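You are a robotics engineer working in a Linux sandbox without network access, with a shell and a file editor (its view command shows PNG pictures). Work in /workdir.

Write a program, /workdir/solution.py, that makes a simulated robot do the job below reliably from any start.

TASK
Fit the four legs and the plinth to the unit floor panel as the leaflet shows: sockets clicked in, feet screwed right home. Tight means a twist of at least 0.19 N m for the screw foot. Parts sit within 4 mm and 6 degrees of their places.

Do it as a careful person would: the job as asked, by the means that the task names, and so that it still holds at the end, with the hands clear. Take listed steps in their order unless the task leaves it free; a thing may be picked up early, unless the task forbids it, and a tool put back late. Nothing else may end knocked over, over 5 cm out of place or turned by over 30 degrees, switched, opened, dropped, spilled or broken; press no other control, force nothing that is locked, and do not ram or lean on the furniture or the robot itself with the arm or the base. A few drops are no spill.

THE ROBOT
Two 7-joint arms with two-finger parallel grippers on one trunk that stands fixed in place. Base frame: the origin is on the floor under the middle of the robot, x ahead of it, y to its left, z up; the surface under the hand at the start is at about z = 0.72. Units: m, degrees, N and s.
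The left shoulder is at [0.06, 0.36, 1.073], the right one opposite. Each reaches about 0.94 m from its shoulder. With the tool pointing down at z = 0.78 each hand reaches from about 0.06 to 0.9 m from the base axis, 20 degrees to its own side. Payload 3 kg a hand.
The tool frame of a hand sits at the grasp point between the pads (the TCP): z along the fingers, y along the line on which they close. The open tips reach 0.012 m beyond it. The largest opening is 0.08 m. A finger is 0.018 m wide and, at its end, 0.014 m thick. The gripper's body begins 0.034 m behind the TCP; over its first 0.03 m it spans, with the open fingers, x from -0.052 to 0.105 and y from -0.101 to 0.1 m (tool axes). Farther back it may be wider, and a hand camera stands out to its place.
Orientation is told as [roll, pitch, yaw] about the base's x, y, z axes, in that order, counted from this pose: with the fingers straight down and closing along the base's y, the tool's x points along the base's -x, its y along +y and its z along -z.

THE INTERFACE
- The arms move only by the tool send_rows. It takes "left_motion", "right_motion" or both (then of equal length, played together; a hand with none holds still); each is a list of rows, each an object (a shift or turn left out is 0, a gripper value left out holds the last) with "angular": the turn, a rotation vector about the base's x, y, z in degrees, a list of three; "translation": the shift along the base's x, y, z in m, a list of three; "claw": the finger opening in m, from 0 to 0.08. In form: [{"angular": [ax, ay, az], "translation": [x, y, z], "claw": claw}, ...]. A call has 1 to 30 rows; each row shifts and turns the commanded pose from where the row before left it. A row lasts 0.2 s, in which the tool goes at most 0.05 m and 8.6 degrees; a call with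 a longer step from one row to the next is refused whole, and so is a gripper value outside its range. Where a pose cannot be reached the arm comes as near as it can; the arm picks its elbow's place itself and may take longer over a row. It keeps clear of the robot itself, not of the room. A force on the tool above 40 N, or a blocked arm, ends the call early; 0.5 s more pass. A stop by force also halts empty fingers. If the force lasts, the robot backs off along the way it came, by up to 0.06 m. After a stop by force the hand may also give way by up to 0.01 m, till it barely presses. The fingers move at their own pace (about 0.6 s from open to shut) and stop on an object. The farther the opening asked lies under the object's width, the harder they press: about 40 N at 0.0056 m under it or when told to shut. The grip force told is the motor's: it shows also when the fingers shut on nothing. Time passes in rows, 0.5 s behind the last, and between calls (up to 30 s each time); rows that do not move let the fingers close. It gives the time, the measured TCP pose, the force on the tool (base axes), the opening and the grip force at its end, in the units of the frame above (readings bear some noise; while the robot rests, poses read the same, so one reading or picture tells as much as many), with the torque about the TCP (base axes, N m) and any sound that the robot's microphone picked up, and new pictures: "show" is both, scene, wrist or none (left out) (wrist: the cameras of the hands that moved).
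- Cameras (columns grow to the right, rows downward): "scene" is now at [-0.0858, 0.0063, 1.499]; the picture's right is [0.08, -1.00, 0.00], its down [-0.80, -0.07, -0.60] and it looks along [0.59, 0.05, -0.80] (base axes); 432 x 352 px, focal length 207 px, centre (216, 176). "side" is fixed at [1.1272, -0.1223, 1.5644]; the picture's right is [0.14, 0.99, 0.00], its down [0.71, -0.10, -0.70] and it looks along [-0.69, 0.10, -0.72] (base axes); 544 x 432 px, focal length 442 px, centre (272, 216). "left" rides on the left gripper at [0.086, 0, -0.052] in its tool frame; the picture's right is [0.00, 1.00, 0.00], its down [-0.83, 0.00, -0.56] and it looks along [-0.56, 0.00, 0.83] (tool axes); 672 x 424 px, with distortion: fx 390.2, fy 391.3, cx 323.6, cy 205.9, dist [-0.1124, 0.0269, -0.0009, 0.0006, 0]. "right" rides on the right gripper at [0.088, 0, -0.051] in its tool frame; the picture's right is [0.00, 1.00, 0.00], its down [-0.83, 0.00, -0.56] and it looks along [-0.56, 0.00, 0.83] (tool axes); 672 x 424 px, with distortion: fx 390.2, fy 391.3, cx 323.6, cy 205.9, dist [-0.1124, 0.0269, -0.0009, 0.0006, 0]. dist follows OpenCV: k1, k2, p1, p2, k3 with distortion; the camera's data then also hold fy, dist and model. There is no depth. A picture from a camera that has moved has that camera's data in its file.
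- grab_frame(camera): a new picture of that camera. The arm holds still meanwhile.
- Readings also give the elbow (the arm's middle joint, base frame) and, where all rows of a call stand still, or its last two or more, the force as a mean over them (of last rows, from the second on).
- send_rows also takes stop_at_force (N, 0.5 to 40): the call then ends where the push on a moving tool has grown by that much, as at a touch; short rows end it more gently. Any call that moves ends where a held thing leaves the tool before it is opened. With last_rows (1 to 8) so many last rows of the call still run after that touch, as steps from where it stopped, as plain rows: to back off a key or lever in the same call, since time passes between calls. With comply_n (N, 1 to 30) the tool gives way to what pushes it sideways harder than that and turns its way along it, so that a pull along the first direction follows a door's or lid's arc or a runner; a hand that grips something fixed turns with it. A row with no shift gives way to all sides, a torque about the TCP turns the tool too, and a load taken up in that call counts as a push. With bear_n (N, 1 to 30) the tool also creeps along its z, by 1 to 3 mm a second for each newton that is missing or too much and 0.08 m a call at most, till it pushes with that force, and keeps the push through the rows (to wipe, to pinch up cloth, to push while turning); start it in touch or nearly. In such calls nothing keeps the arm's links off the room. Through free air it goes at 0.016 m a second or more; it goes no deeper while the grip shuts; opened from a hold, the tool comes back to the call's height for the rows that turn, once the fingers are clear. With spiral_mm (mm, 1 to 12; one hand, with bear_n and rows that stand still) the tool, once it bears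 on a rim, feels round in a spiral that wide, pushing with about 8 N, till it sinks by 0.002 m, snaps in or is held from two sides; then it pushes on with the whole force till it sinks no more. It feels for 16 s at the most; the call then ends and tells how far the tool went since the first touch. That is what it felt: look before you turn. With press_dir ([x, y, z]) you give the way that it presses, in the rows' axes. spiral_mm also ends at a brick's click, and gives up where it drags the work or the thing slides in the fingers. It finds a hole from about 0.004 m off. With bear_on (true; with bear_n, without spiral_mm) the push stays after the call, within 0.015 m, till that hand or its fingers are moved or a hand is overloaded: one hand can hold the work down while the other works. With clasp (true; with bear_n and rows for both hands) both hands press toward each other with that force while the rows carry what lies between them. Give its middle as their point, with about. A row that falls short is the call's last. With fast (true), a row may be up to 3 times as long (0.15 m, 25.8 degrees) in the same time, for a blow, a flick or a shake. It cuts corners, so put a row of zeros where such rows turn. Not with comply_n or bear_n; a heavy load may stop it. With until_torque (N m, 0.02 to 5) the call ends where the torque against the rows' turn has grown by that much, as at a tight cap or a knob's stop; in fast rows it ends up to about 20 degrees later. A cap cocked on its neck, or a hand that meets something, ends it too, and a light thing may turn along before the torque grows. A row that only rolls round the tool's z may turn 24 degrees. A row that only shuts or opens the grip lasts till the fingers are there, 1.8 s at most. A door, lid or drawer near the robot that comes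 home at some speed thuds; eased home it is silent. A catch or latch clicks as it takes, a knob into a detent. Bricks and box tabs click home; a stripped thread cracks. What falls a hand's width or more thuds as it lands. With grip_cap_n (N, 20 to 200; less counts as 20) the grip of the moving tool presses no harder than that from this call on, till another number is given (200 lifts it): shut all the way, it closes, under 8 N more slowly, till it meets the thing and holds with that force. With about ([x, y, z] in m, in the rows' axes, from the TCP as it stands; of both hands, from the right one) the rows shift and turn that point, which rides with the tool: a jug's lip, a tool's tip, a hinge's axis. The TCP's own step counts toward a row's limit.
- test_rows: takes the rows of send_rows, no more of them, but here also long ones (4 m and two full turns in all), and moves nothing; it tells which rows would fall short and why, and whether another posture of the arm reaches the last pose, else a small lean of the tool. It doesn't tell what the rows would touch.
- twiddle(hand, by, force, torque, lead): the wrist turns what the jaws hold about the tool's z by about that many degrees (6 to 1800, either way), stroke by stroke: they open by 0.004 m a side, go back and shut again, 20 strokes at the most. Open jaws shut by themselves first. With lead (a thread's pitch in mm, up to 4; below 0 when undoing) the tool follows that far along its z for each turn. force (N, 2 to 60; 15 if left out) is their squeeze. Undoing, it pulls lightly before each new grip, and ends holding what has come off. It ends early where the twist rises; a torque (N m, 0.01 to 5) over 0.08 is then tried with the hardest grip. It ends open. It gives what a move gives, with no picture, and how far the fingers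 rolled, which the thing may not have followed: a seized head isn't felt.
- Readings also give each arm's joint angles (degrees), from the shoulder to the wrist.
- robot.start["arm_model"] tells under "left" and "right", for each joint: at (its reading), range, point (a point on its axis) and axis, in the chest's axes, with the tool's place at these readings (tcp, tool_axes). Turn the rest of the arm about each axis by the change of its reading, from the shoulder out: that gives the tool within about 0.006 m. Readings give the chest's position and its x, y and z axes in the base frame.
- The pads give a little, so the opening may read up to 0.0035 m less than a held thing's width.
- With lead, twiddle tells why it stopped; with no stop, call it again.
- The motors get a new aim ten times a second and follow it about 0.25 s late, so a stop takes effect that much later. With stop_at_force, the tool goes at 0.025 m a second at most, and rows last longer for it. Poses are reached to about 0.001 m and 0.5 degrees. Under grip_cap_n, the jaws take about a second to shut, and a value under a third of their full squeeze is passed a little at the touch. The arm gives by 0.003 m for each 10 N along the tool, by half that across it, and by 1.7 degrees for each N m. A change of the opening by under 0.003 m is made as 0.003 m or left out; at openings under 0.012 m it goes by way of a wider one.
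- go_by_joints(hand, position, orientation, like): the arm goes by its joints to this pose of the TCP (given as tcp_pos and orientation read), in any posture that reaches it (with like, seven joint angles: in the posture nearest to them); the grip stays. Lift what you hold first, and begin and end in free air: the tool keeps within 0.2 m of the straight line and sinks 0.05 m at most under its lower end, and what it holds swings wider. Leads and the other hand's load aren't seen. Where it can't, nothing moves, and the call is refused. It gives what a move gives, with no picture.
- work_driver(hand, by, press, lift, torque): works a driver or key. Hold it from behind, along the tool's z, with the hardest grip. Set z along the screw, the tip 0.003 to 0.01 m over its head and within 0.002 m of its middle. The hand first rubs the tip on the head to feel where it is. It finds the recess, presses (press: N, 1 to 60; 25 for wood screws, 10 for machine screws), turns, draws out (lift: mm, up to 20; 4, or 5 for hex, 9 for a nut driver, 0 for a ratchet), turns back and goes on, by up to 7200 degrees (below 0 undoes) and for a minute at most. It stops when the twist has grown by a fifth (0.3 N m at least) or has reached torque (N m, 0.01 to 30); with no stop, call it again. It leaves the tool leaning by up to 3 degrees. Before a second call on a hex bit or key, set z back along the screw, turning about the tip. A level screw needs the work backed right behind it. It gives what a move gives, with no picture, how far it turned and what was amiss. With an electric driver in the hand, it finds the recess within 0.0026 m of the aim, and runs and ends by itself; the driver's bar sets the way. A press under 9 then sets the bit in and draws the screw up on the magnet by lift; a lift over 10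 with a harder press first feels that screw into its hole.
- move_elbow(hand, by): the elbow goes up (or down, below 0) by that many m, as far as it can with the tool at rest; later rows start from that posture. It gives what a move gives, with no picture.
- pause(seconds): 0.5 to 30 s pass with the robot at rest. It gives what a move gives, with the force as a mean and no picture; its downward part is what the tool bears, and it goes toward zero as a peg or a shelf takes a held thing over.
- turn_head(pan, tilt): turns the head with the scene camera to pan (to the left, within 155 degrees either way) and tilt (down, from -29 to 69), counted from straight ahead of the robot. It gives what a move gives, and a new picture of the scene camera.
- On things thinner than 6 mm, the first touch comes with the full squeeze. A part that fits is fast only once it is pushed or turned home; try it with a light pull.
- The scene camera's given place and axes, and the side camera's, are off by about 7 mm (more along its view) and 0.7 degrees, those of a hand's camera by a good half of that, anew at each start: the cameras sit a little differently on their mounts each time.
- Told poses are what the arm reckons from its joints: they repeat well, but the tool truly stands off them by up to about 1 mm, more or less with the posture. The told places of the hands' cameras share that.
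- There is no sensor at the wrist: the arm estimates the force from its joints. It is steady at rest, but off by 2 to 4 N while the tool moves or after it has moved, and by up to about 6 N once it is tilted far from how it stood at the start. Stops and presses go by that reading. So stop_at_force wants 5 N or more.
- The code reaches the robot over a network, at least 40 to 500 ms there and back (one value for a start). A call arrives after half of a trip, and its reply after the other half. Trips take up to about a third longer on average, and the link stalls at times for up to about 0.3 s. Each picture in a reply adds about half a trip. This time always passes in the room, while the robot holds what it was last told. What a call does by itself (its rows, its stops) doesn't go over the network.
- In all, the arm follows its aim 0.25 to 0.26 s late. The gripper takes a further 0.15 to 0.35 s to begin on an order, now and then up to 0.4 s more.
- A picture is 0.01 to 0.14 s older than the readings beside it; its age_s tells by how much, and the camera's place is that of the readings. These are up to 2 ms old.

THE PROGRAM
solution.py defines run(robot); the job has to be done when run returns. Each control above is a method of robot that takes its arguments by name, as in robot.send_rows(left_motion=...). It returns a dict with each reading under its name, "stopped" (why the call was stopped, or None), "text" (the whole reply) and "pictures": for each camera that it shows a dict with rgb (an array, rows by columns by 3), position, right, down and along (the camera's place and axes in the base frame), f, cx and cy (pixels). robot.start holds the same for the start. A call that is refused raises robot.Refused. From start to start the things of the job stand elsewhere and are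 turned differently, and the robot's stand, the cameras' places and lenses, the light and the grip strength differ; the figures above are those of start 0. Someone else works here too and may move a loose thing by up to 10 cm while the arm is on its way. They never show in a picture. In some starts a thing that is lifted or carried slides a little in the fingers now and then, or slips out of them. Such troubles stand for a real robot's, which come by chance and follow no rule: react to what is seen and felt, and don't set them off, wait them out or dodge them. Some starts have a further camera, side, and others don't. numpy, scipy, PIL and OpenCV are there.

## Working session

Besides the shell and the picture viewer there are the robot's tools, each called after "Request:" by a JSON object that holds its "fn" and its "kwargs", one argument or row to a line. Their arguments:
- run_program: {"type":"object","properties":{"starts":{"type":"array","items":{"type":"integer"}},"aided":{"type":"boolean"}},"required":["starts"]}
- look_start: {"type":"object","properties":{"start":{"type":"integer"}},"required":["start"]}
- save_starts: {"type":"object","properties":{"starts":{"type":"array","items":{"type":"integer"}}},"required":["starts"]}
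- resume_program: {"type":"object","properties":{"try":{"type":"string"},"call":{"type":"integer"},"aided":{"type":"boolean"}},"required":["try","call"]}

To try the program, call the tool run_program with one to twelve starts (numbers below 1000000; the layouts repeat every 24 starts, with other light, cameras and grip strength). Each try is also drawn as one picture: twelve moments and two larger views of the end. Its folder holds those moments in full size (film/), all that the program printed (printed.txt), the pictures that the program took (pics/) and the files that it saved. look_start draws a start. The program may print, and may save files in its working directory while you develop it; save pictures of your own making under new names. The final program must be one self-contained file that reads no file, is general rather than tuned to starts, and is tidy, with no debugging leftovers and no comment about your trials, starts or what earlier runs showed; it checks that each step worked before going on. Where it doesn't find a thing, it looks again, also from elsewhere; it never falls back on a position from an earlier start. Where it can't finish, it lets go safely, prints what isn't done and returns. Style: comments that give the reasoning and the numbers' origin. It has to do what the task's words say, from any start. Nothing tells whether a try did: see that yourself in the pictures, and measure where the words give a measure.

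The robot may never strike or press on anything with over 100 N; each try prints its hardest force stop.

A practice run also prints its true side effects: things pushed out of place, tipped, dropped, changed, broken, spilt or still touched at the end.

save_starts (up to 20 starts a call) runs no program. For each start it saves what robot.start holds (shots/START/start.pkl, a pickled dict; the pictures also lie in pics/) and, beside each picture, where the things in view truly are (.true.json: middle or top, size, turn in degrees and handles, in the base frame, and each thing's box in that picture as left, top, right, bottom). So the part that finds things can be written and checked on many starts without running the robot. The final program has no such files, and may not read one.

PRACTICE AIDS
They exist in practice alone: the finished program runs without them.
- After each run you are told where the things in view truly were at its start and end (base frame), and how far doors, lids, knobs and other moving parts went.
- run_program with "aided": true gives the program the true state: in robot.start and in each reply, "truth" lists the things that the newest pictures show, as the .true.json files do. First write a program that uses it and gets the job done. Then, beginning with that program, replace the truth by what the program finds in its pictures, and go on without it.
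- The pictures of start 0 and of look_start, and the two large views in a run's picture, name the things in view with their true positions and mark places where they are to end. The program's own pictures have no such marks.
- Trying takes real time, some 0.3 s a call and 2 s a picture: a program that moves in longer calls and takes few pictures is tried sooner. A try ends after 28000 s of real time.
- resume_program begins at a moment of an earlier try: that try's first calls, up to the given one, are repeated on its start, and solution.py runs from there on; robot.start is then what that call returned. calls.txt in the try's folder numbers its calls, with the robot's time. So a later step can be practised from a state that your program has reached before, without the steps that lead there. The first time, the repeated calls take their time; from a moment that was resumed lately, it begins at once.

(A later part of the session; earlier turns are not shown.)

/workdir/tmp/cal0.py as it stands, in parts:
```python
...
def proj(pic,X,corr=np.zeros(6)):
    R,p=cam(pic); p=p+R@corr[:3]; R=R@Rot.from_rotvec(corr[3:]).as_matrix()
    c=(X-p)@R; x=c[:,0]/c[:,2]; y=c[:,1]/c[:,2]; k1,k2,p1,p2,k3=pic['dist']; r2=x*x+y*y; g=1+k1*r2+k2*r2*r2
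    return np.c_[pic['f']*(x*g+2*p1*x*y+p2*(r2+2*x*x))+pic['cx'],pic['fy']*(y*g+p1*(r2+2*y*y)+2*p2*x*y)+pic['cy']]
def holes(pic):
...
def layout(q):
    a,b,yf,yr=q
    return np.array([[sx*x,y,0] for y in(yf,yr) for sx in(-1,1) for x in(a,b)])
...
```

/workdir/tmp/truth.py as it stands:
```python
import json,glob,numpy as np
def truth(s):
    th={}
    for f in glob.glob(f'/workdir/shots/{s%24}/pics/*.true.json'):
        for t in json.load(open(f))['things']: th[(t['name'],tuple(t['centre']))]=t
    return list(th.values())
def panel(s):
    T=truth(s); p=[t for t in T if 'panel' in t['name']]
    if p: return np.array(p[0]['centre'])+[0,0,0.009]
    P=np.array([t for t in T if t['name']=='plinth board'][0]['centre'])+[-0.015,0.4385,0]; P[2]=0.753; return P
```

View /workdir/tmp/a.png

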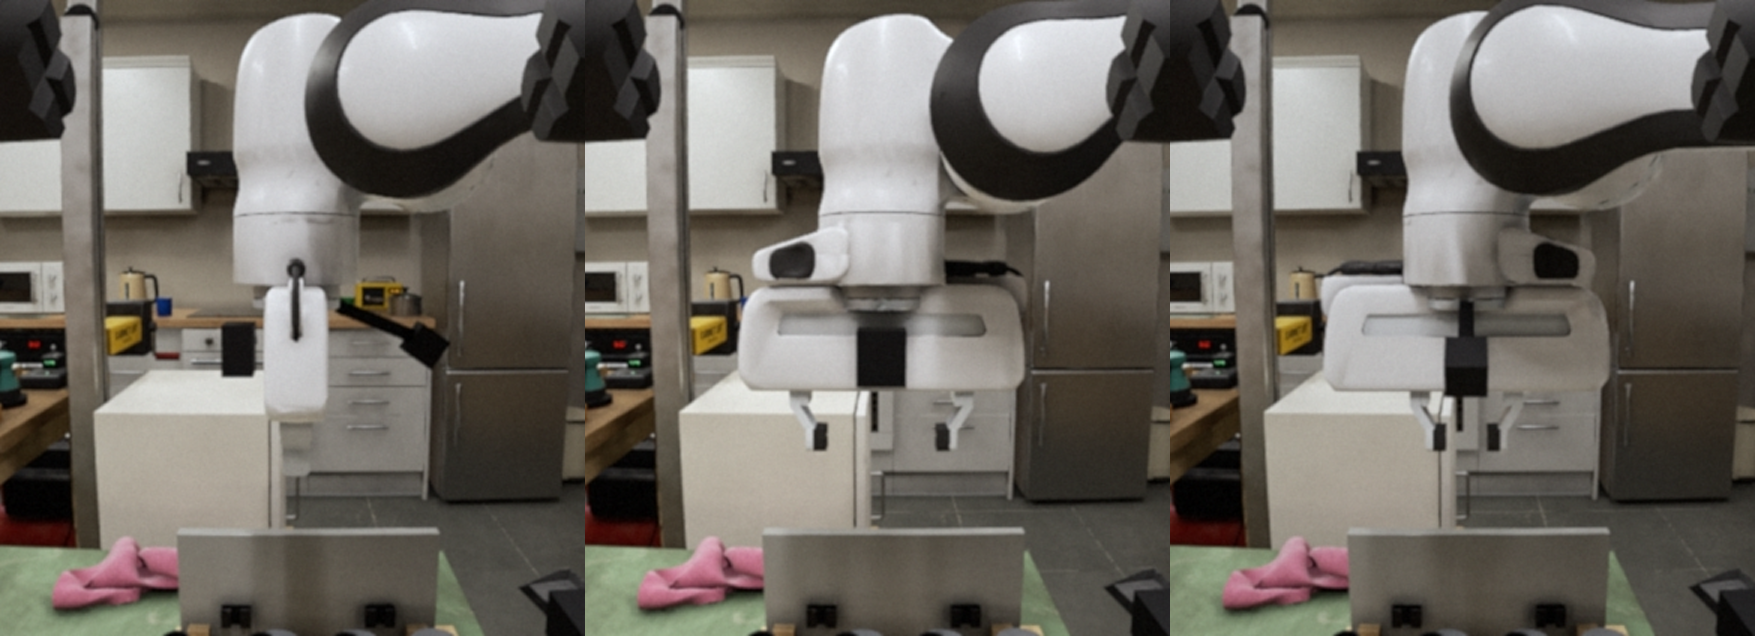

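```bash
cd /workdir
cat > dev/p0_head.py <<'E'
"""Fit four legs and a plinth to a unit floor panel, in the leaflet's order.

The leaflet's steps: sockets into the panel's hole pairs, tubes into the
sockets, clips over the two front tubes, feet into the tubes, plinth down onto
the clips.

Every part is a small solid model.  The hand cameras are first calibrated on
the panel's holes; then parts are found, and measured again once in the hand,
by fitting their models to the pictures.  Grips are chosen by a search that
checks reach and clearance.  A part that lies the wrong way up, or out of reach
of the hand that has to fit it, is set down better or passed from hand to hand.

Lengths are in metres (models are written in mm), angles in degrees, and poses
are 4 x 4 matrices.
"""
import itertools

import cv2
import numpy as np
from scipy import ndimage
from scipy.optimize import least_squares
from scipy.spatial.transform import Rotation

MM = 0.001
HANDS = ("left", "right")
X, Y, Z = np.eye(3)


class Setback(Exception):
    """A step did not come out as planned; the caller may look again and retry."""


# ------------------------------------------------------------------ poses

def shift(x=0.0, y=0.0, z=0.0):
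    pose = np.eye(4)
    pose[:3, 3] = x, y, z
    return pose


def turn(axis, degrees=1.0):
    """A turn about the origin; with degrees left out, axis is a rotation vector."""
    pose = np.eye(4)
    pose[:3, :3] = Rotation.from_rotvec(np.multiply(axis, degrees), degrees=True).as_matrix()
    return pose


def inverse(pose):
    back = np.eye(4)
    back[:3, :3] = pose[:3, :3].T
    back[:3, 3] = -pose[:3, 3] @ pose[:3, :3]
    return back


def carry(pose, points):
    return np.asarray(points) @ pose[:3, :3].T + pose[:3, 3]


def at(point, pose):
    """The pose with its origin moved to the point."""
    moved = pose.copy()
    moved[:3, 3] = point
    return moved


def twist(pose, step, centre):
    """The pose shifted by step[:3] and turned by step[3:] (radians) about centre."""
    return shift(*(centre + step[:3])) @ turn(np.degrees(step[3:])) @ shift(*-centre) @ pose


def turn_between(a, b):
    """The rotation vector, in degrees, that takes pose a's axes to pose b's."""
    return Rotation.from_matrix(b[:3, :3] @ a[:3, :3].T).as_rotvec(degrees=True)


def gap(a, b):
    """How far two poses are apart: (metres, degrees)."""
    cosine = (np.sum(a[:3, :3] * b[:3, :3]) - 1) / 2
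    return np.linalg.norm(a[:3, 3] - b[:3, 3]), np.degrees(np.arccos(np.clip(cosine, -1, 1)))


def unit(vectors):
    return vectors / np.maximum(np.linalg.norm(vectors, axis=-1, keepdims=True), 1e-12)


def angle(a, b):
    return np.degrees(np.arccos(np.clip(unit(a) @ unit(b), -1, 1)))


def tool_axes(roll=0.0, pitch=0.0, yaw=0.0):
    """The tool's axes for the robot's roll, pitch and yaw (all 0: fingers down)."""
    return turn(Z, yaw) @ turn(Y, pitch) @ turn(X, roll) @ np.diag([-1.0, 1.0, -1.0, 1.0])


E
cat > dev/p1_solids.py <<'E'
# ----------------------------------------------------------------- solids

class Solid:
    """A convex solid between two matching outlines, which are given in mm."""

    def __init__(self, lower, upper):
        self.lower, self.upper = np.array(lower) * MM, np.array(upper) * MM
        self.corners = np.vstack([self.lower, self.upper])
        self.centre = self.corners.mean(0)
        self.radius = np.linalg.norm(self.corners - self.centre, axis=1).max()
        sides = np.cross(np.roll(self.lower, -1, 0) - self.lower, self.upper - self.lower)
        ends = [np.cross(o[1] - o[0], o[2] - o[0]) for o in (self.lower, self.upper)]
        normals = unit(np.vstack([sides, ends]))
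        on_face = np.vstack([self.lower, self.lower[0], self.upper[0]])
        self.normals = normals * np.sign(np.sum(normals * (on_face - self.centre), 1))[:, None]
        self.offsets = np.sum(self.normals * on_face, 1)

    def distance(self, points):
        """A lower bound of each point's distance from the solid; negative inside."""
        return (points @ self.normals.T - self.offsets).max(-1)

    def hides(self, points, eye):
        """Whether the solid stands between each point and the eye."""
        height = points @ self.normals.T - self.offsets
        rate = (eye - points) @ self.normals.T
        crossing = -height / np.where(np.abs(rate) < 1e-12, 1e-12, rate)
        enters = np.where(rate < 0, crossing, 0).max(1)
        leaves = np.where(rate >= 0, crossing, 1).min(1)
        return (leaves - enters) * np.linalg.norm(eye - points, axis=1) > 0.3 * MM

    def edges(self):
        """Each edge as (start, end, one face's normal, the other's)."""
        count = len(self.lower)
        for i in range(count):
            j = (i + 1) % count
            yield self.lower[i], self.lower[j], self.normals[i], self.normals[-2]
            yield self.upper[i], self.upper[j], self.normals[i], self.normals[-1]
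            yield self.lower[j], self.upper[j], self.normals[i], self.normals[j]


def box(x0, x1, y0, y1, z0, z1):
    outline = [(x0, y0), (x1, y0), (x1, y1), (x0, y1)]
    return Solid([(x, y, z0) for x, y in outline], [(x, y, z1) for x, y in outline])


def circle(radius, z, x=0.0, y=0.0, sides=24):
    around = np.arange(sides) * 2 * np.pi / sides
    return np.c_[x + radius * np.cos(around), y + radius * np.sin(around), np.full(sides, z)]


def cylinder(radius, z0, z1, x=0.0, y=0.0, sides=24):
    return Solid(circle(radius, z0, x, y, sides), circle(radius, z1, x, y, sides))


def collar(outer, inner, z0, z1):
    """A square ring as four walls; outer and inner are half widths."""
    return [box(-outer, outer, inner, outer, z0, z1), box(-outer, outer, -outer, -inner, z0, z1),
            box(inner, outer, -outer, outer, z0, z1), box(-outer, -inner, -outer, outer, z0, z1)]


def plate(outline, axis, low, high):
    """An outline, drawn in the two other axes, drawn out along the given one."""
    return Solid(np.insert(np.array(outline, float), axis, low, 1),
                 np.insert(np.array(outline, float), axis, high, 1))


class Shape:
    """A union of solids, with points along its edges for fitting to pictures.

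    bores are (radius, z, x, y) of round holes that open upward: only their rims are modelled.
    """

    def __init__(self, solids, bores=(), spacing=2.5 * MM):
        self.solids = solids
        self.corners = np.vstack([solid.corners for solid in solids])
        self.centre = (self.corners.min(0) + self.corners.max(0)) / 2
        self.radius = np.linalg.norm(self.corners - self.centre, axis=1).max()
        rows = []
        for start, end, one, other in itertools.chain(*(solid.edges() for solid in solids)):
            count = max(1, round(np.linalg.norm(end - start) / spacing))
            rows += [(start + (end - start) * (k + 0.5) / count, unit(end - start), one, other)
                     for k in range(count)]
        rows = np.array(rows)
        rows = rows[self._on_true_edge(rows)]
        # The facets that stand for a round face (under 40 degrees) show only as its outline.
        sharp = np.sum(rows[:, 2] * rows[:, 3], 1) < np.cos(np.radians(40))
        rims = [(point * MM, np.cross(Z, unit(point - (x, y, z))), Z, Z)
                for radius, z, x, y in bores for point in circle(radius, z, x, y)]
        rows = np.concatenate([rows, np.reshape(rims, (-1, 4, 3))])
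        self.points, self.tangents, self.one, self.other = rows.transpose(1, 0, 2)
        self.sharp = np.r_[sharp, np.ones(len(rims), bool)]

    def _on_true_edge(self, rows):
        """Drops seams between solids: around those, half or all of a small circle is filled."""
        around = np.radians(np.arange(3.75, 360, 7.5))[:, None, None]
        probes = rows[:, 0] + 0.2 * MM * (np.cos(around) * rows[:, 2]
                                          + np.sin(around) * np.cross(rows[:, 1], rows[:, 2]))
        filled = (self.distance(probes) < 0).mean(0)
        return (filled != 0.5) & (filled < 1)

    def distance(self, points):
        return np.min([solid.distance(points) for solid in self.solids], 0)

    def hides(self, points, eye):
        hidden = np.zeros(len(points), bool)
        for solid in self.solids:
            hidden |= solid.hides(points, eye)
        return hidden


E
cat > dev/p2_view.py <<'E'
# --------------------------------------------------------------- pictures

class View:
    """One picture with its camera.  mount is the calibrated correction of the told pose."""

    def __init__(self, picture, mount=np.eye(4)):
        self.rgb = np.ascontiguousarray(picture["rgb"])
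        self.height, self.width = self.rgb.shape[:2]
        self.focal = np.array([picture["f"], picture.get("fy", picture["f"])])
        self.middle = np.array([picture["cx"], picture["cy"]])
        self.lens = np.array(picture.get("dist", np.zeros(5)), float)
        self.told = shift(*picture["position"])
        axes = np.transpose([picture["right"], picture["down"], picture["along"]])
        self.told[:3, :3] = Rotation.from_matrix(axes).as_matrix()
        self.pose = self.told @ mount
        self.colours = self.rgb.astype(np.float32)

    @property
    def eye(self):
        return self.pose[:3, 3]

    def project(self, points, pose=None):
        """Pixels of points in the base frame; points off to the side land off the picture."""
        pose = self.pose if pose is None else pose
        local = (points - pose[:3, 3]) @ pose[:3, :3]
        flat = np.clip(local[..., :2] / np.maximum(local[..., 2:], 1e-3), -1.6, 1.6)
        x, y = flat[..., 0], flat[..., 1]
        k1, k2, p1, p2, k3 = self.lens
        r2 = x * x + y * y
        gain = 1 + r2 * (k1 + r2 * (k2 + r2 * k3))
        bent = np.stack([x * gain + 2 * p1 * x * y + p2 * (r2 + 2 * x * x),
                         y * gain + 2 * p2 * x * y + p1 * (r2 + 2 * y * y)], -1)
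        return bent * self.focal + self.middle

    def on_plane(self, pixels, z):
        """Where the pixels' rays meet the level plane at height z."""
        bent = (np.reshape(pixels, (-1, 1, 2)) - self.middle) / self.focal
        flat = cv2.undistortPoints(bent, np.eye(3), self.lens).reshape(-1, 2)
        rays = np.c_[flat, np.ones(len(flat))] @ self.pose[:3, :3].T
        return self.eye + rays * ((z - self.eye[2]) / rays[:, 2])[:, None]

    def shows(self, pixels, border=2):
        return np.all((pixels >= border) & (pixels <= (self.width - 1 - border, self.height - 1 - border)), -1)

    def draw(self, shape, pose):
        """The shape's silhouette as a mask."""
        mask = np.zeros((self.height, self.width), np.uint8)
        for solid in shape.solids:
            pixels = np.round(self.project(carry(pose, solid.corners)) * 16).astype(np.int32)
            cv2.fillConvexPoly(mask, cv2.convexHull(pixels), 1, shift=4)
        return mask


def sample(image, pixels):
    """The image's values at sub-pixel places, given as an array of rows by columns by 2."""
    return cv2.remap(image, pixels.astype(np.float32), None, cv2.INTER_LINEAR, borderMode=cv2.BORDER_REPLICATE)


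E
cat > tmp/dims.py <<'E'
import sys,pickle,glob
sys.path.insert(0,'/workdir/tmp')
for f in('p0_head','p1_solids','p2_view'): exec(open(f'/workdir/dev/{f}.py').read())
import cal0,truth
np.set_printoptions(precision=2,suppress=True,linewidth=160)
def calib(D,s):
    P=truth.panel(s); obs=[]; q0=np.array([0.056,0.108,-0.155,0.185])
    for hi,h in enumerate(('left','right')):
        for f in sorted(glob.glob(D+f'/cal_{h}*.pkl')):
            pic=pickle.load(open(f,'rb'))['pic']; H=cal0.holes(pic); U=cal0.proj(pic,cal0.layout(q0)+P)
            for k,u in enumerate(U):
                if not len(H): continue
                d=np.linalg.norm(H[:,:2]-u,axis=1)
                if d.min()<22: obs.append((hi,pic,k,H[d.argmin()]))
    def res(v):
        Xs=cal0.layout(q0)@Rotation.from_rotvec([0,0,v[3]]).as_matrix().T+P+v[:3]
        return np.concatenate([cal0.proj(pic,Xs[k:k+1],v[4+6*hi:10+6*hi])[0]-u[:2] for hi,pic,k,u in obs])
    r=least_squares(res,np.zeros(16),loss='soft_l1',f_scale=0.5,x_scale=0.001); v=r.x
    return shift(*(P+v[:3]))@turn(Z,np.degrees(v[3])),{h:shift(*v[4+6*i:7+6*i])@turn(np.degrees(v[7+6*i:10+6*i])) for i,h in enumerate(HANDS)},np.sqrt((r.fun**2).mean())
def vis(shape,pose,v,occ=()):
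    eye=carry(inverse(pose),v.eye); d=eye-shape.points
    a=np.sum(d*shape.one,1)>0;b=np.sum(d*shape.other,1)>0
    idx=np.nonzero((a!=b)|(a&b&shape.sharp))[0]
    idx=idx[~shape.hides(shape.points[idx]+unit(d[idx])*0.3*MM,eye)]
    W=carry(pose,shape.points[idx])
    for sh,po in occ: 
        k=~sh.hides(carry(inverse(po),W),carry(inverse(po),v.eye)); idx=idx[k];W=W[k]
    u=v.project(W); t=unit(v.project(W+shape.tangents[idx]@pose[:3,:3].T*MM)-u); k=v.shows(u,6)
    return W[k],u[k],np.c_[-t[k,1],t[k,0]]
def meas(v,u,n,L):
    s=np.arange(-L-1,L+1.01,0.5); t=np.c_[n[:,1],-n[:,0]]
    pr=sum(sample(v.colours,u[:,None]+s[None,:,None]*n[:,None]+k*t[:,None]) for k in(-1.5,0,1.5))/3
    g=np.linalg.norm(pr[:,2:]-pr[:,:-2],axis=2); s=s[1:-1]
    i=np.argmax(g[:,1:-1]*np.exp(-0.5*(s[1:-1]/L)**2),1)+1; r=np.arange(len(u))
    a,b,c=g[r,i-1],g[r,i],g[r,i+1]; ok=(b>=a)&(b>=c)&(b>4)
    return s[i]+0.25*(a-c)/np.minimum(a-2*b+c,-1e-6),np.minimum(b/25,1)*ok
def refine(shape,pose,views,Ls,occ=()):
    for L in Ls:
        A=[];B=[];Wt=[];c=carry(pose,shape.centre)
        for v in views:
            W,u,n=vis(shape,pose,v,occ)
            if not len(W): continue
            e,w=meas(v,u,n,L)
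            G=np.stack([np.sum((v.project(W+a*1e-4)-u)*n,1)/1e-4 for a in(X,Y,Z)],1)
            A.append(np.c_[G,np.cross(W-c,G)]);B.append(e);Wt.append(w)
        A=np.vstack(A);B=np.concatenate(B);Wt=np.concatenate(Wt);x=np.zeros(6)
        for _ in range(5):
            w=Wt/(1+((B-A@x)/(L/3))**2); x=np.linalg.solve(A.T@(A*w[:,None])+np.diag([1e5]*3+[100]*3),A.T@(w*B))
        pose=twist(pose,x,c)
    return pose,np.sum(Wt*np.exp(-0.5*(B/0.6)**2))/len(B)
def overlay(items,name,half=90,sc=2.5,cols=4,gam=0.6):
    ims=[]
    for shape,pose,v,occ in items:
        c=v.project(carry(pose,shape.centre)) if not hasattr(v,'look') else v.project(np.array(v.look)); M=np.array([[-sc,0,sc*(c[0]+half)],[0,-sc,sc*(c[1]+half)]])
        im=cv2.warpAffine(((v.rgb[...,::-1]/255.)**gam*255).astype(np.uint8),M,(int(2*half*sc),)*2,flags=cv2.INTER_CUBIC)
        for p in vis(shape,pose,v,occ)[1]: cv2.circle(im,tuple(np.round((M@[*p,1])*16).astype(int)),14,(255,0,255),-1,cv2.LINE_AA,4)
        ims.append(im)
    while len(ims)%cols: ims.append(ims[0]*0)
    cv2.imwrite(name,np.vstack([np.hstack(ims[i:i+cols]) for i in range(0,len(ims),cols)]))
def load(D,pat,mount): return [View(pickle.load(open(f,'rb'))['pic'],mount) for f in sorted(glob.glob(f'{D}/{pat}.pkl'))]
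def scan(make,q,sets,rounds=2,keys=None,span=1.2):
    for _ in range(rounds):
        for k in keys or q:
            vals=q[k]+np.linspace(-span,span,13); sc=[]
            for val in vals:
                sh=make({**q,k:val}); sc.append(sum(refine(sh,s[0],s[1],[2,2],s[2])[1] for s in sets))
            q[k]=round(float(vals[np.argmax(ndimage.gaussian_filter1d(sc,0.8,mode='nearest'))]),2)
            for s in sets: s[0]=refine(make(q),s[0],s[1],[3,2],s[2])[0]
    return q
E
cat > tmp/d1.py <<'E'
exec(open('/workdir/tmp/dims.py').read())
D='runs/007_start0'; PAN,M,rms=calib(D,0); print(PAN[:3,3]*1000,rms); pickle.dump((PAN,M),open('tmp/cal007.pkl','wb'))
def socket(q):
    s=[box(-38,38,-28,28,0,q['t'])]+collar(q['o'],q['i'],q['t'],q['h'])
    for g in(-1,1):
        s+=[cylinder(q['pr'],-7,0,26*g,0,12),Solid(circle(q['pr']-1.5,-10,26*g,0,12),circle(q['pr'],-7,26*g,0,12)),plate([(g*q['o'],q['t']),(g*q['ry'],q['t']),(g*q['o'],q['rz'])],0,-1.5,1.5)]
    return Shape(s)
q=dict(t=4,o=20,i=14.5,h=31,pr=4.5,ry=27,rz=22)
board=(Shape([box(-500,500,-500,500,-10,0)],spacing=1),shift(0.5,0.4,0.7469))
v1=load(D,'sock?',M['left']); p1,s=refine(socket(q),shift(0.488,0.427,0.747),v1,[8,5,3,2],[board]); print(s)
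v2=load(D,'tsock?',M['left'])[:]
best=None
for yaw in range(0,360,20):
  for ax in (X,):
    p=shift(0.327,0.504,0.749)@turn(Z,yaw)@turn(ax,58)@shift(0,0,-0.0105)
    r=refine(socket(q),p,v2,[16,12,10,8,5,3,2,2])
    if best is None or r[1]>best[1]: best=r
p2=best[0]; print(best[1],carry(p2,[0,0,0.0105])*1000)
sets=[[p1,v1,[board]],[p2,v2,[]]]; q=scan(socket,q,sets); print(q,sets[0][0][:3,3]*1000)
def clip(q):
    return Shape(collar(q['o'],q['i'],0,20)+[box(q['o'],q['x1'],-q['sw'],q['sw'],q['s0'],q['s1']),box(q['x1'],q['x2'],-q['tw'],q['tw'],q['t0'],q['t1'])])
qc=dict(o=19,i=14.5,x1=35,x2=38,sw=4,s0=1,s1=19,tw=12,t0=1,t1=19)
v3=load(D,'clip?',M['left']); p3,s=refine(clip(qc),shift(0.632,0.304,0.735)@turn(Z,-172)@shift(-0.0095),v3,[8,5,3,2]); print(s)
s3=[[p3,v3,[]]]; qc=scan(clip,qc,s3); print(qc,s3[0][0][:3,3]*1000)
overlay([(socket(q),sets[0][0],v,[board]) for v in (v1[2],v1[4])]+[(socket(q),sets[1][0],v,[]) for v in v2[:2]]+[(clip(qc),s3[0][0],v,[]) for v in (v3[0],v3[2],v3[3],v3[4])],'tmp/a.png')
E
time python3 tmp/d1.py
```

```text
[472.98  36.7  752.64] 0.4900248122849995
0.27883651275173454
0.24402060722010682 [326.81 504.02 748.91]
{'t': 2.4, 'o': 19.8, 'i': 14.3, 'h': 31.0, 'pr': 4.7, 'ry': 28.2, 'rz': 20.8} [488.11 426.94 747.04]
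0.42253112458960385
{'o': 18.6, 'i': 14.1, 'x1': 35.0, 'x2': 37.4, 'sw': 4.6, 's0': 1.4, 's1': 18.4, 'tw': 12.6, 't0': 0.4, 't1': 17.6} [641.   304.91 734.95]
real	0m37.380s
user	0m35.891s
sys	0m1.014s
```

View /workdir/tmp/a.png

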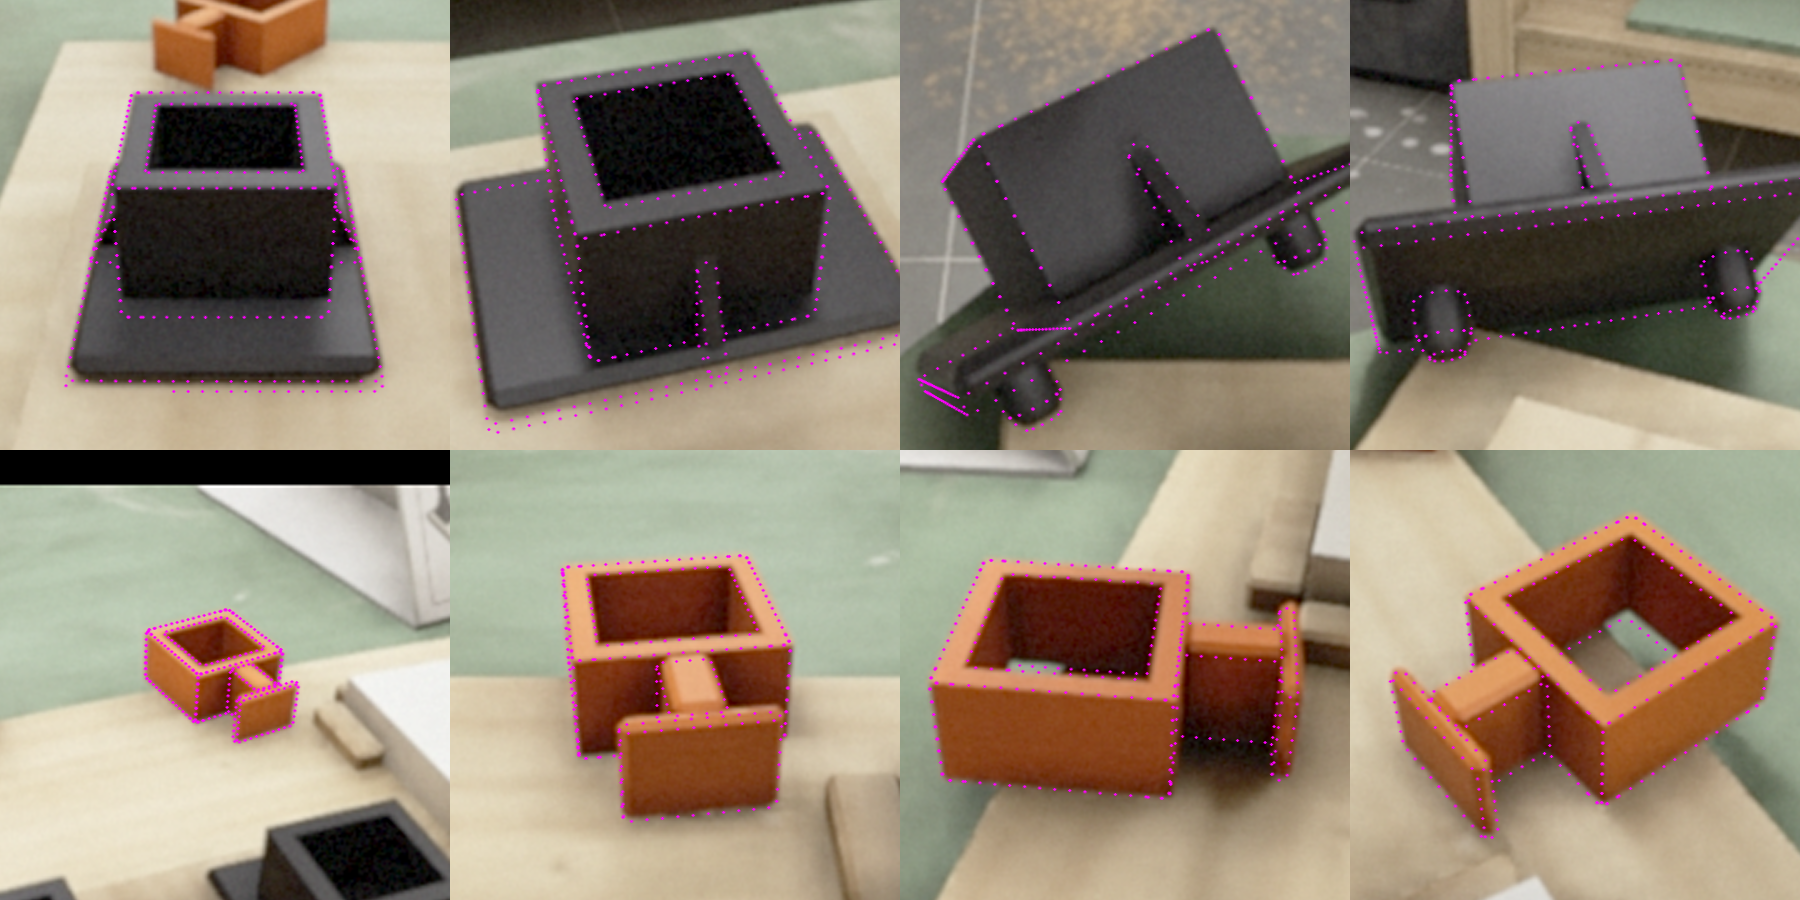

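```bash
cd /workdir; cat > tmp/d2.py <<'E'
exec(open('/workdir/tmp/dims.py').read())
D='runs/007_start0'; PAN,M=pickle.load(open('tmp/cal007.pkl','rb'))
def socket(q):
    b=q['b']
    s=[box(-q['fx'],q['fx'],-q['fy'],q['fy'],b,q['t'])]+collar(q['o'],q['i'],q['t'],q['h'])
    for g in(-1,1):
        s+=[cylinder(q['pr'],q['pc'],b,26*g,0,12),Solid(circle(q['pr']-1.5,0,26*g,0,12),circle(q['pr'],q['pc'],26*g,0,12)),plate([(g*q['o'],q['t']),(g*q['ry'],q['t']),(g*q['o'],q['rz'])],0,-1.5,1.5)]
    return Shape(s)
q=dict(b=12,t=17,o=20,i=14.5,h=41,pr=4.6,ry=27.5,rz=32,fx=38,fy=28,pc=3)
board=(Shape([box(-500,500,-500,500,-10,0)],spacing=1),shift(0.5,0.4,0.7485))
v1=load(D,'sock?',M['left']); p1,s=refine(socket(q),shift(0.488,0.427,0.737),v1,[8,5,3,2],[board]); print(s)
v2=load(D,'tsock?',M['left'])[:]
p2=max((refine(socket(q),shift(0.327,0.504,0.749)@turn(Z,yaw)@turn(X,58)@shift(0,0,-0.0205),v2,[16,12,10,8,5,3,2,2]) for yaw in range(0,360,20)),key=lambda r:r[1])[0]
sets=[[p1,v1,[board]],[p2,v2,[]]]; q=scan(socket,q,sets); print(q,sets[0][0][:3,3]*1000)
def tube(q): return Shape([box(-q['a'],q['a'],-q['a'],q['a'],0,q['hs']),cylinder(q['r'],q['hs'],q['h'])],[(q['bo'],q['h'],0,0)])
qt=dict(a=14,hs=45,r=13.5,h=112,bo=11)
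v3=load(D,'tube?',M['right']); p3=refine(tube(qt),shift(0.341,-0.226,0.735)@turn(Z,156),v3,[8,5,3,2])[0]
s3=[[p3,v3,[]]]; qt=scan(tube,qt,s3,keys=['hs'],span=8,rounds=1); qt=scan(tube,qt,s3); print(qt,s3[0][0][:3,3]*1000)
def foot(q): return Shape([cylinder(q['rs'],q['c'],q['z1']),Solid(circle(q['rs']-q['c'],0),circle(q['rs'],q['c'])),cylinder(q['rh'],q['z1'],q['z2']),cylinder(q['rd'],q['z2'],q['h'],sides=32)])
qf=dict(rs=10,c=1.5,z1=26,rh=17,z2=38,rd=27.7,h=50)
v4=load(D,'foot?',M['right'])
p4=max((refine(foot(qf),shift(0.666,-0.314,0.738)@turn(Z,yaw)@turn(X,64)@shift(0,0,-0.025),v4,[16,12,10,8,5,3,2,2]) for yaw in range(130,230,20)),key=lambda r:r[1])[0]
s4=[[p4,v4,[]]]; qf=scan(foot,qf,s4,span=3,rounds=1,keys=['z1','rh','z2']); qf=scan(foot,qf,s4); print(qf,carry(s4[0][0],[0,0,0.025])*1000)
overlay([(socket(q),sets[0][0],v,[board]) for v in (v1[2],v1[4])]+[(socket(q),sets[1][0],v,[]) for v in v2[:2]]+[(foot(qf),s4[0][0],v,[]) for v in v4],'tmp/a.png')
overlay([(tube(qt),s3[0][0],v,[]) for v in v3],'tmp/b.png',half=125,sc=1.8)
cv2.imwrite('tmp/a.png',np.vstack([cv2.imread('tmp/a.png'),cv2.imread('tmp/b.png')]))
E
time python3 tmp/d2.py
```

```text
0.2323684769935524
{'b': 14.4, 't': 14.6, 'o': 19.8, 'i': 14.5, 'h': 41.2, 'pr': 4.4, 'ry': 27.3, 'rz': 30.4, 'fx': 37.8, 'fy': 27.8, 'pc': 1.0} [487.93 426.82 736.64]
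{'a': 13.6, 'hs': 44.4, 'r': 13.3, 'h': 111.0, 'bo': 10.6} [ 341.72 -226.4   736.22]
{'rs': 8.8, 'c': 2.5, 'z1': 27.8, 'rh': 16.4, 'z2': 39.3, 'rd': 27.5, 'h': 50.0} [ 665.54 -314.86  739.15]
real	1m7.676s
user	1m3.275s
sys	0m2.922s
```

View /workdir/tmp/a.png

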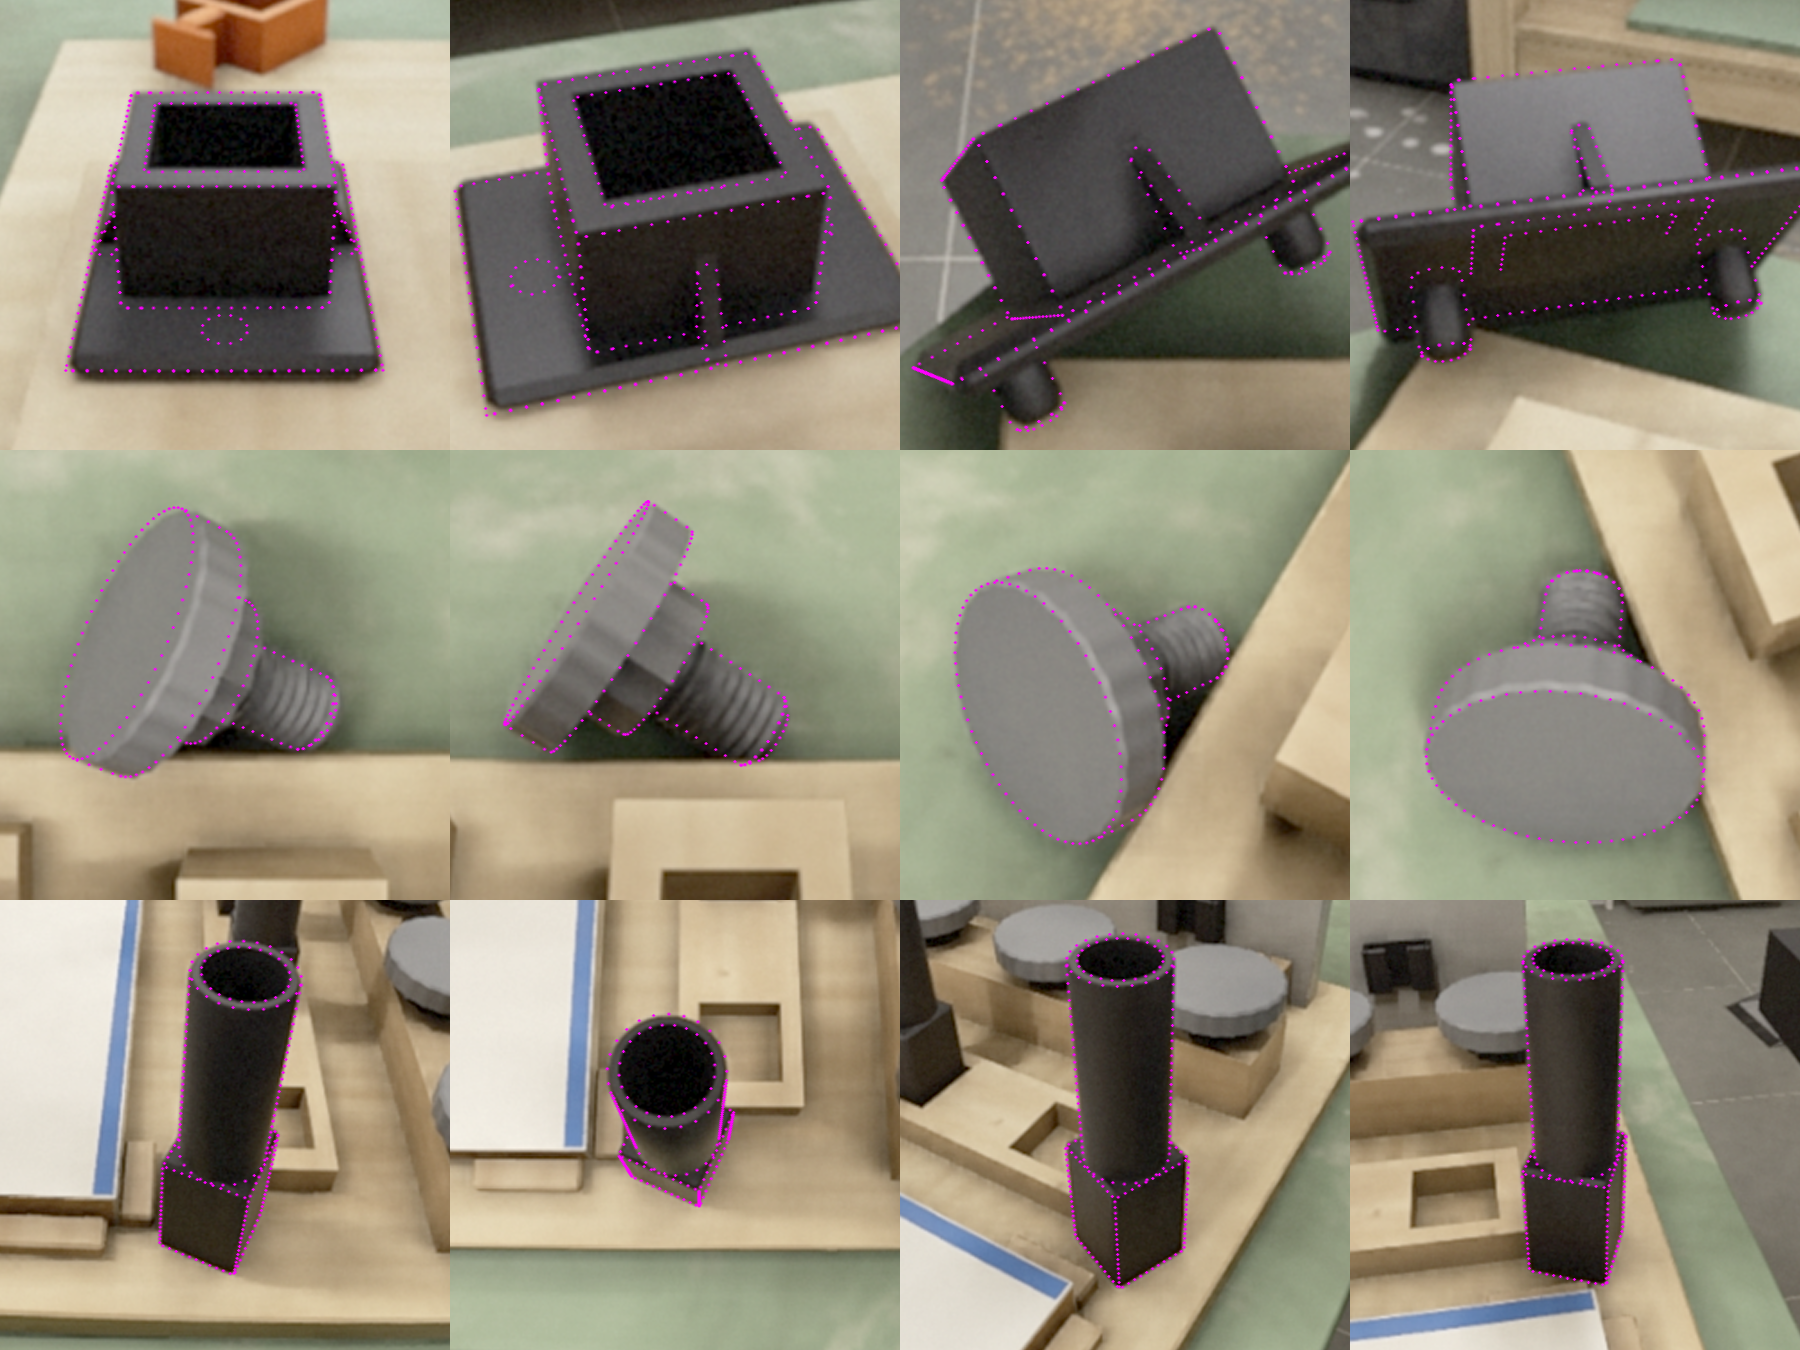

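```bash
cd /workdir
cat > tmp/d3.py <<'E'
exec(open('/workdir/tmp/dims.py').read())
D='runs/007_start0'; PAN,M=pickle.load(open('tmp/cal007.pkl','rb'))
vs=load(D,'jig[0-3]',M['left'])+load(D,'jig[4-6]',M['right'])+load(D,'cal_left[06]',M['left'])+load(D,'cal_right[06]',M['right'])
sc=1.6
xs=np.arange(330,-260,-1/sc); ys=np.arange(560,-560,-1/sc)
G=np.stack(np.broadcast_arrays(xs[:,None],ys[None],-18.),-1)*MM; W=carry(PAN,G)
best=np.full(W.shape[:2],9.); out=np.zeros(W.shape,np.uint8)
for v in vs:
    u=v.project(W); d=np.linalg.norm(W[...,:2]-v.eye[:2],axis=-1); ok=v.shows(u)&~((u[...,1]>305)&((u[...,0]<200)|(u[...,0]>460)))&(d<best)
    out[ok]=sample(v.rgb,u)[ok]; best[ok]=d[ok]
out=out[...,::-1].copy()
for x in range(-250,330,50):
    r=int((330-x)*sc); cv2.line(out,(0,r),(out.shape[1],r),(255,0,0),1); cv2.putText(out,str(x),(2,r-2),0,0.5,(0,0,255),1)
for y in range(-550,560,50):
    c=int((560-y)*sc); cv2.line(out,(c,0),(c,out.shape[0]),(255,0,0),1); cv2.putText(out,str(y),(c+2,14),0,0.5,(0,0,255),1)
cv2.imwrite('tmp/a.png',out)
E
python3 tmp/d3.py
```

```text
(no output)
```

View /workdir/tmp/a.png

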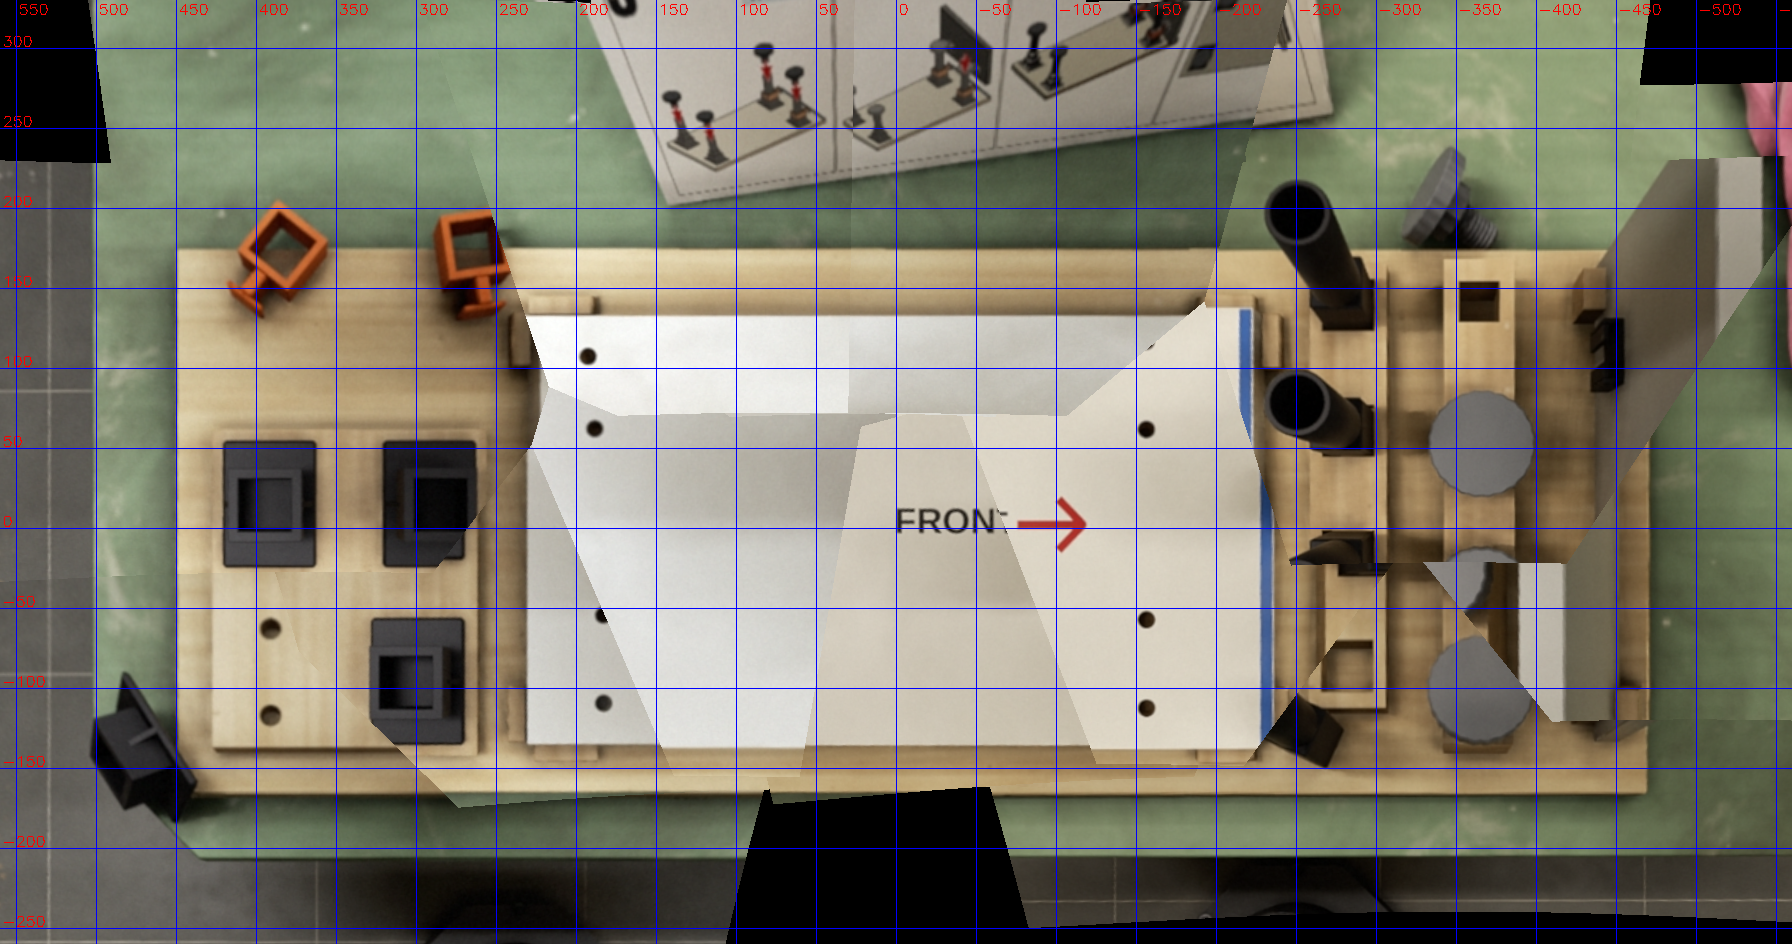

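```bash
cd /workdir; cat > tmp/d4.py <<'E'
exec(open('/workdir/tmp/dims.py').read())
D='runs/007_start0'; PAN,M=pickle.load(open('tmp/cal007.pkl','rb'))
def plinth(q):
    s=[box(-148,148,-8,8,0,138)]
    for g in(-82,82):
        for k in(-1,1):
            s+=[box(g+k*q['i'],g+k*q['o'],8,q['y2'],q['z0'],q['z1']),box(g+k*q['l'],g+k*q['o'],q['y1'],q['y2'],q['z0'],q['z1'])]
        s+=[box(g-q['o'],g+q['o'],8,q['y0'],q['z0'],q['z1'])]
    return Shape(s,spacing=2.5*MM)
q=dict(i=14,o=17,y2=19,y1=16,l=5.5,z0=29,z1=49,y0=10)
vs=load(D,'plinth?',M['right'])
for v in vs: print(v.eye)
p=refine(plinth(q),PAN@shift(0.015,-0.444,-0.018),vs,[8,5,3,2,2])[0]; print((inverse(PAN)@p)[:3,3]*1000,turn_between(PAN,p))
def sc_(q):
    sh=plinth(q);t=0
    for v in vs:
        W,u,n=vis(sh,p,v); k=np.abs(np.abs(carry(inverse(p),W)[:,0])-0.082)<0.02
        if k.sum(): e,w=meas(v,u[k],n[k],2); t+=np.sum(w*np.exp(-0.5*(e/0.6)**2))
    return t
for r in range(3):
  for k in q:
    vals=q[k]+np.linspace(-1,1,11)*(3 if r==0 and k[0]=='z' else 1); q[k]=round(float(vals[np.argmax([sc_({**q,k:x}) for x in vals])]),2)
print(q)
it=[]
for v,x in zip([vs[0],vs[1],vs[2],vs[3],vs[4],vs[5]],[82,-82,-82,82,-82,-82]):
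    v.look=carry(p,np.array([x,15,39])*MM); it.append((plinth(q),p,v,[]))
overlay(it,'tmp/a.png',half=45,sc=3.33,cols=6,gam=0.5)
jig=Shape([box(-165,175,-470,450,-33,-18),box(-132,132,-230,230,-18,0),box(-140,60,260,425,-18,-4),box(-113,158,-308,-262,-18,-6),box(-135,155,-382,-342,-18,12)]
 +[box(a,b,c,d,-18,-9) for a,b in((133,145),(-145,-133)) for c,d in((185,227),(-227,-185))]+[box(a,b,c,d,-18,-9) for a,b in((100,132),(-132,-100)) for c,d in((231,243),(-243,-231))]
 +[box(a,a+22,c,c+14,-18,2) for a in(-117,125) for c in(-435,-467)],spacing=5*MM)
vs2=load(D,'tube[02]',M['right'])+load(D,'jig5',M['right'])+load(D,'sock3',M['left'])
it=[]
for v in vs2:
    v.look=v.eye+v.pose[:3,2]*0.2; it.append((jig,PAN,v,[]))
overlay(it,'tmp/b.png',half=210,sc=2.141,cols=2,gam=0.8)
a=cv2.imread('tmp/a.png');b=cv2.imread('tmp/b.png');b=np.vstack([b[130:800],b[1030:1700]]);w=min(a.shape[1],b.shape[1])
cv2.imwrite('tmp/a.png',np.vstack([a[:,:w],b[:,:w]]))
E
time python3 tmp/d4.py
```

```text
[ 0.57 -0.27  0.96]
[ 0.39 -0.27  0.97]
[ 0.4  -0.17  0.92]
[ 0.56 -0.38  0.99]
[ 0.36 -0.36  0.98]
[ 0.39 -0.4   0.99]
[  15.   -444.78  -18.29] [-0.08  0.06 -0.03]
{'i': 13.4, 'o': 17.2, 'y2': 19.0, 'y1': 16.2, 'l': 5.9, 'z0': 29.0, 'z1': 52.0, 'y0': 11.2}
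real	0m28.006s
user	0m26.191s
sys	0m1.422s
```

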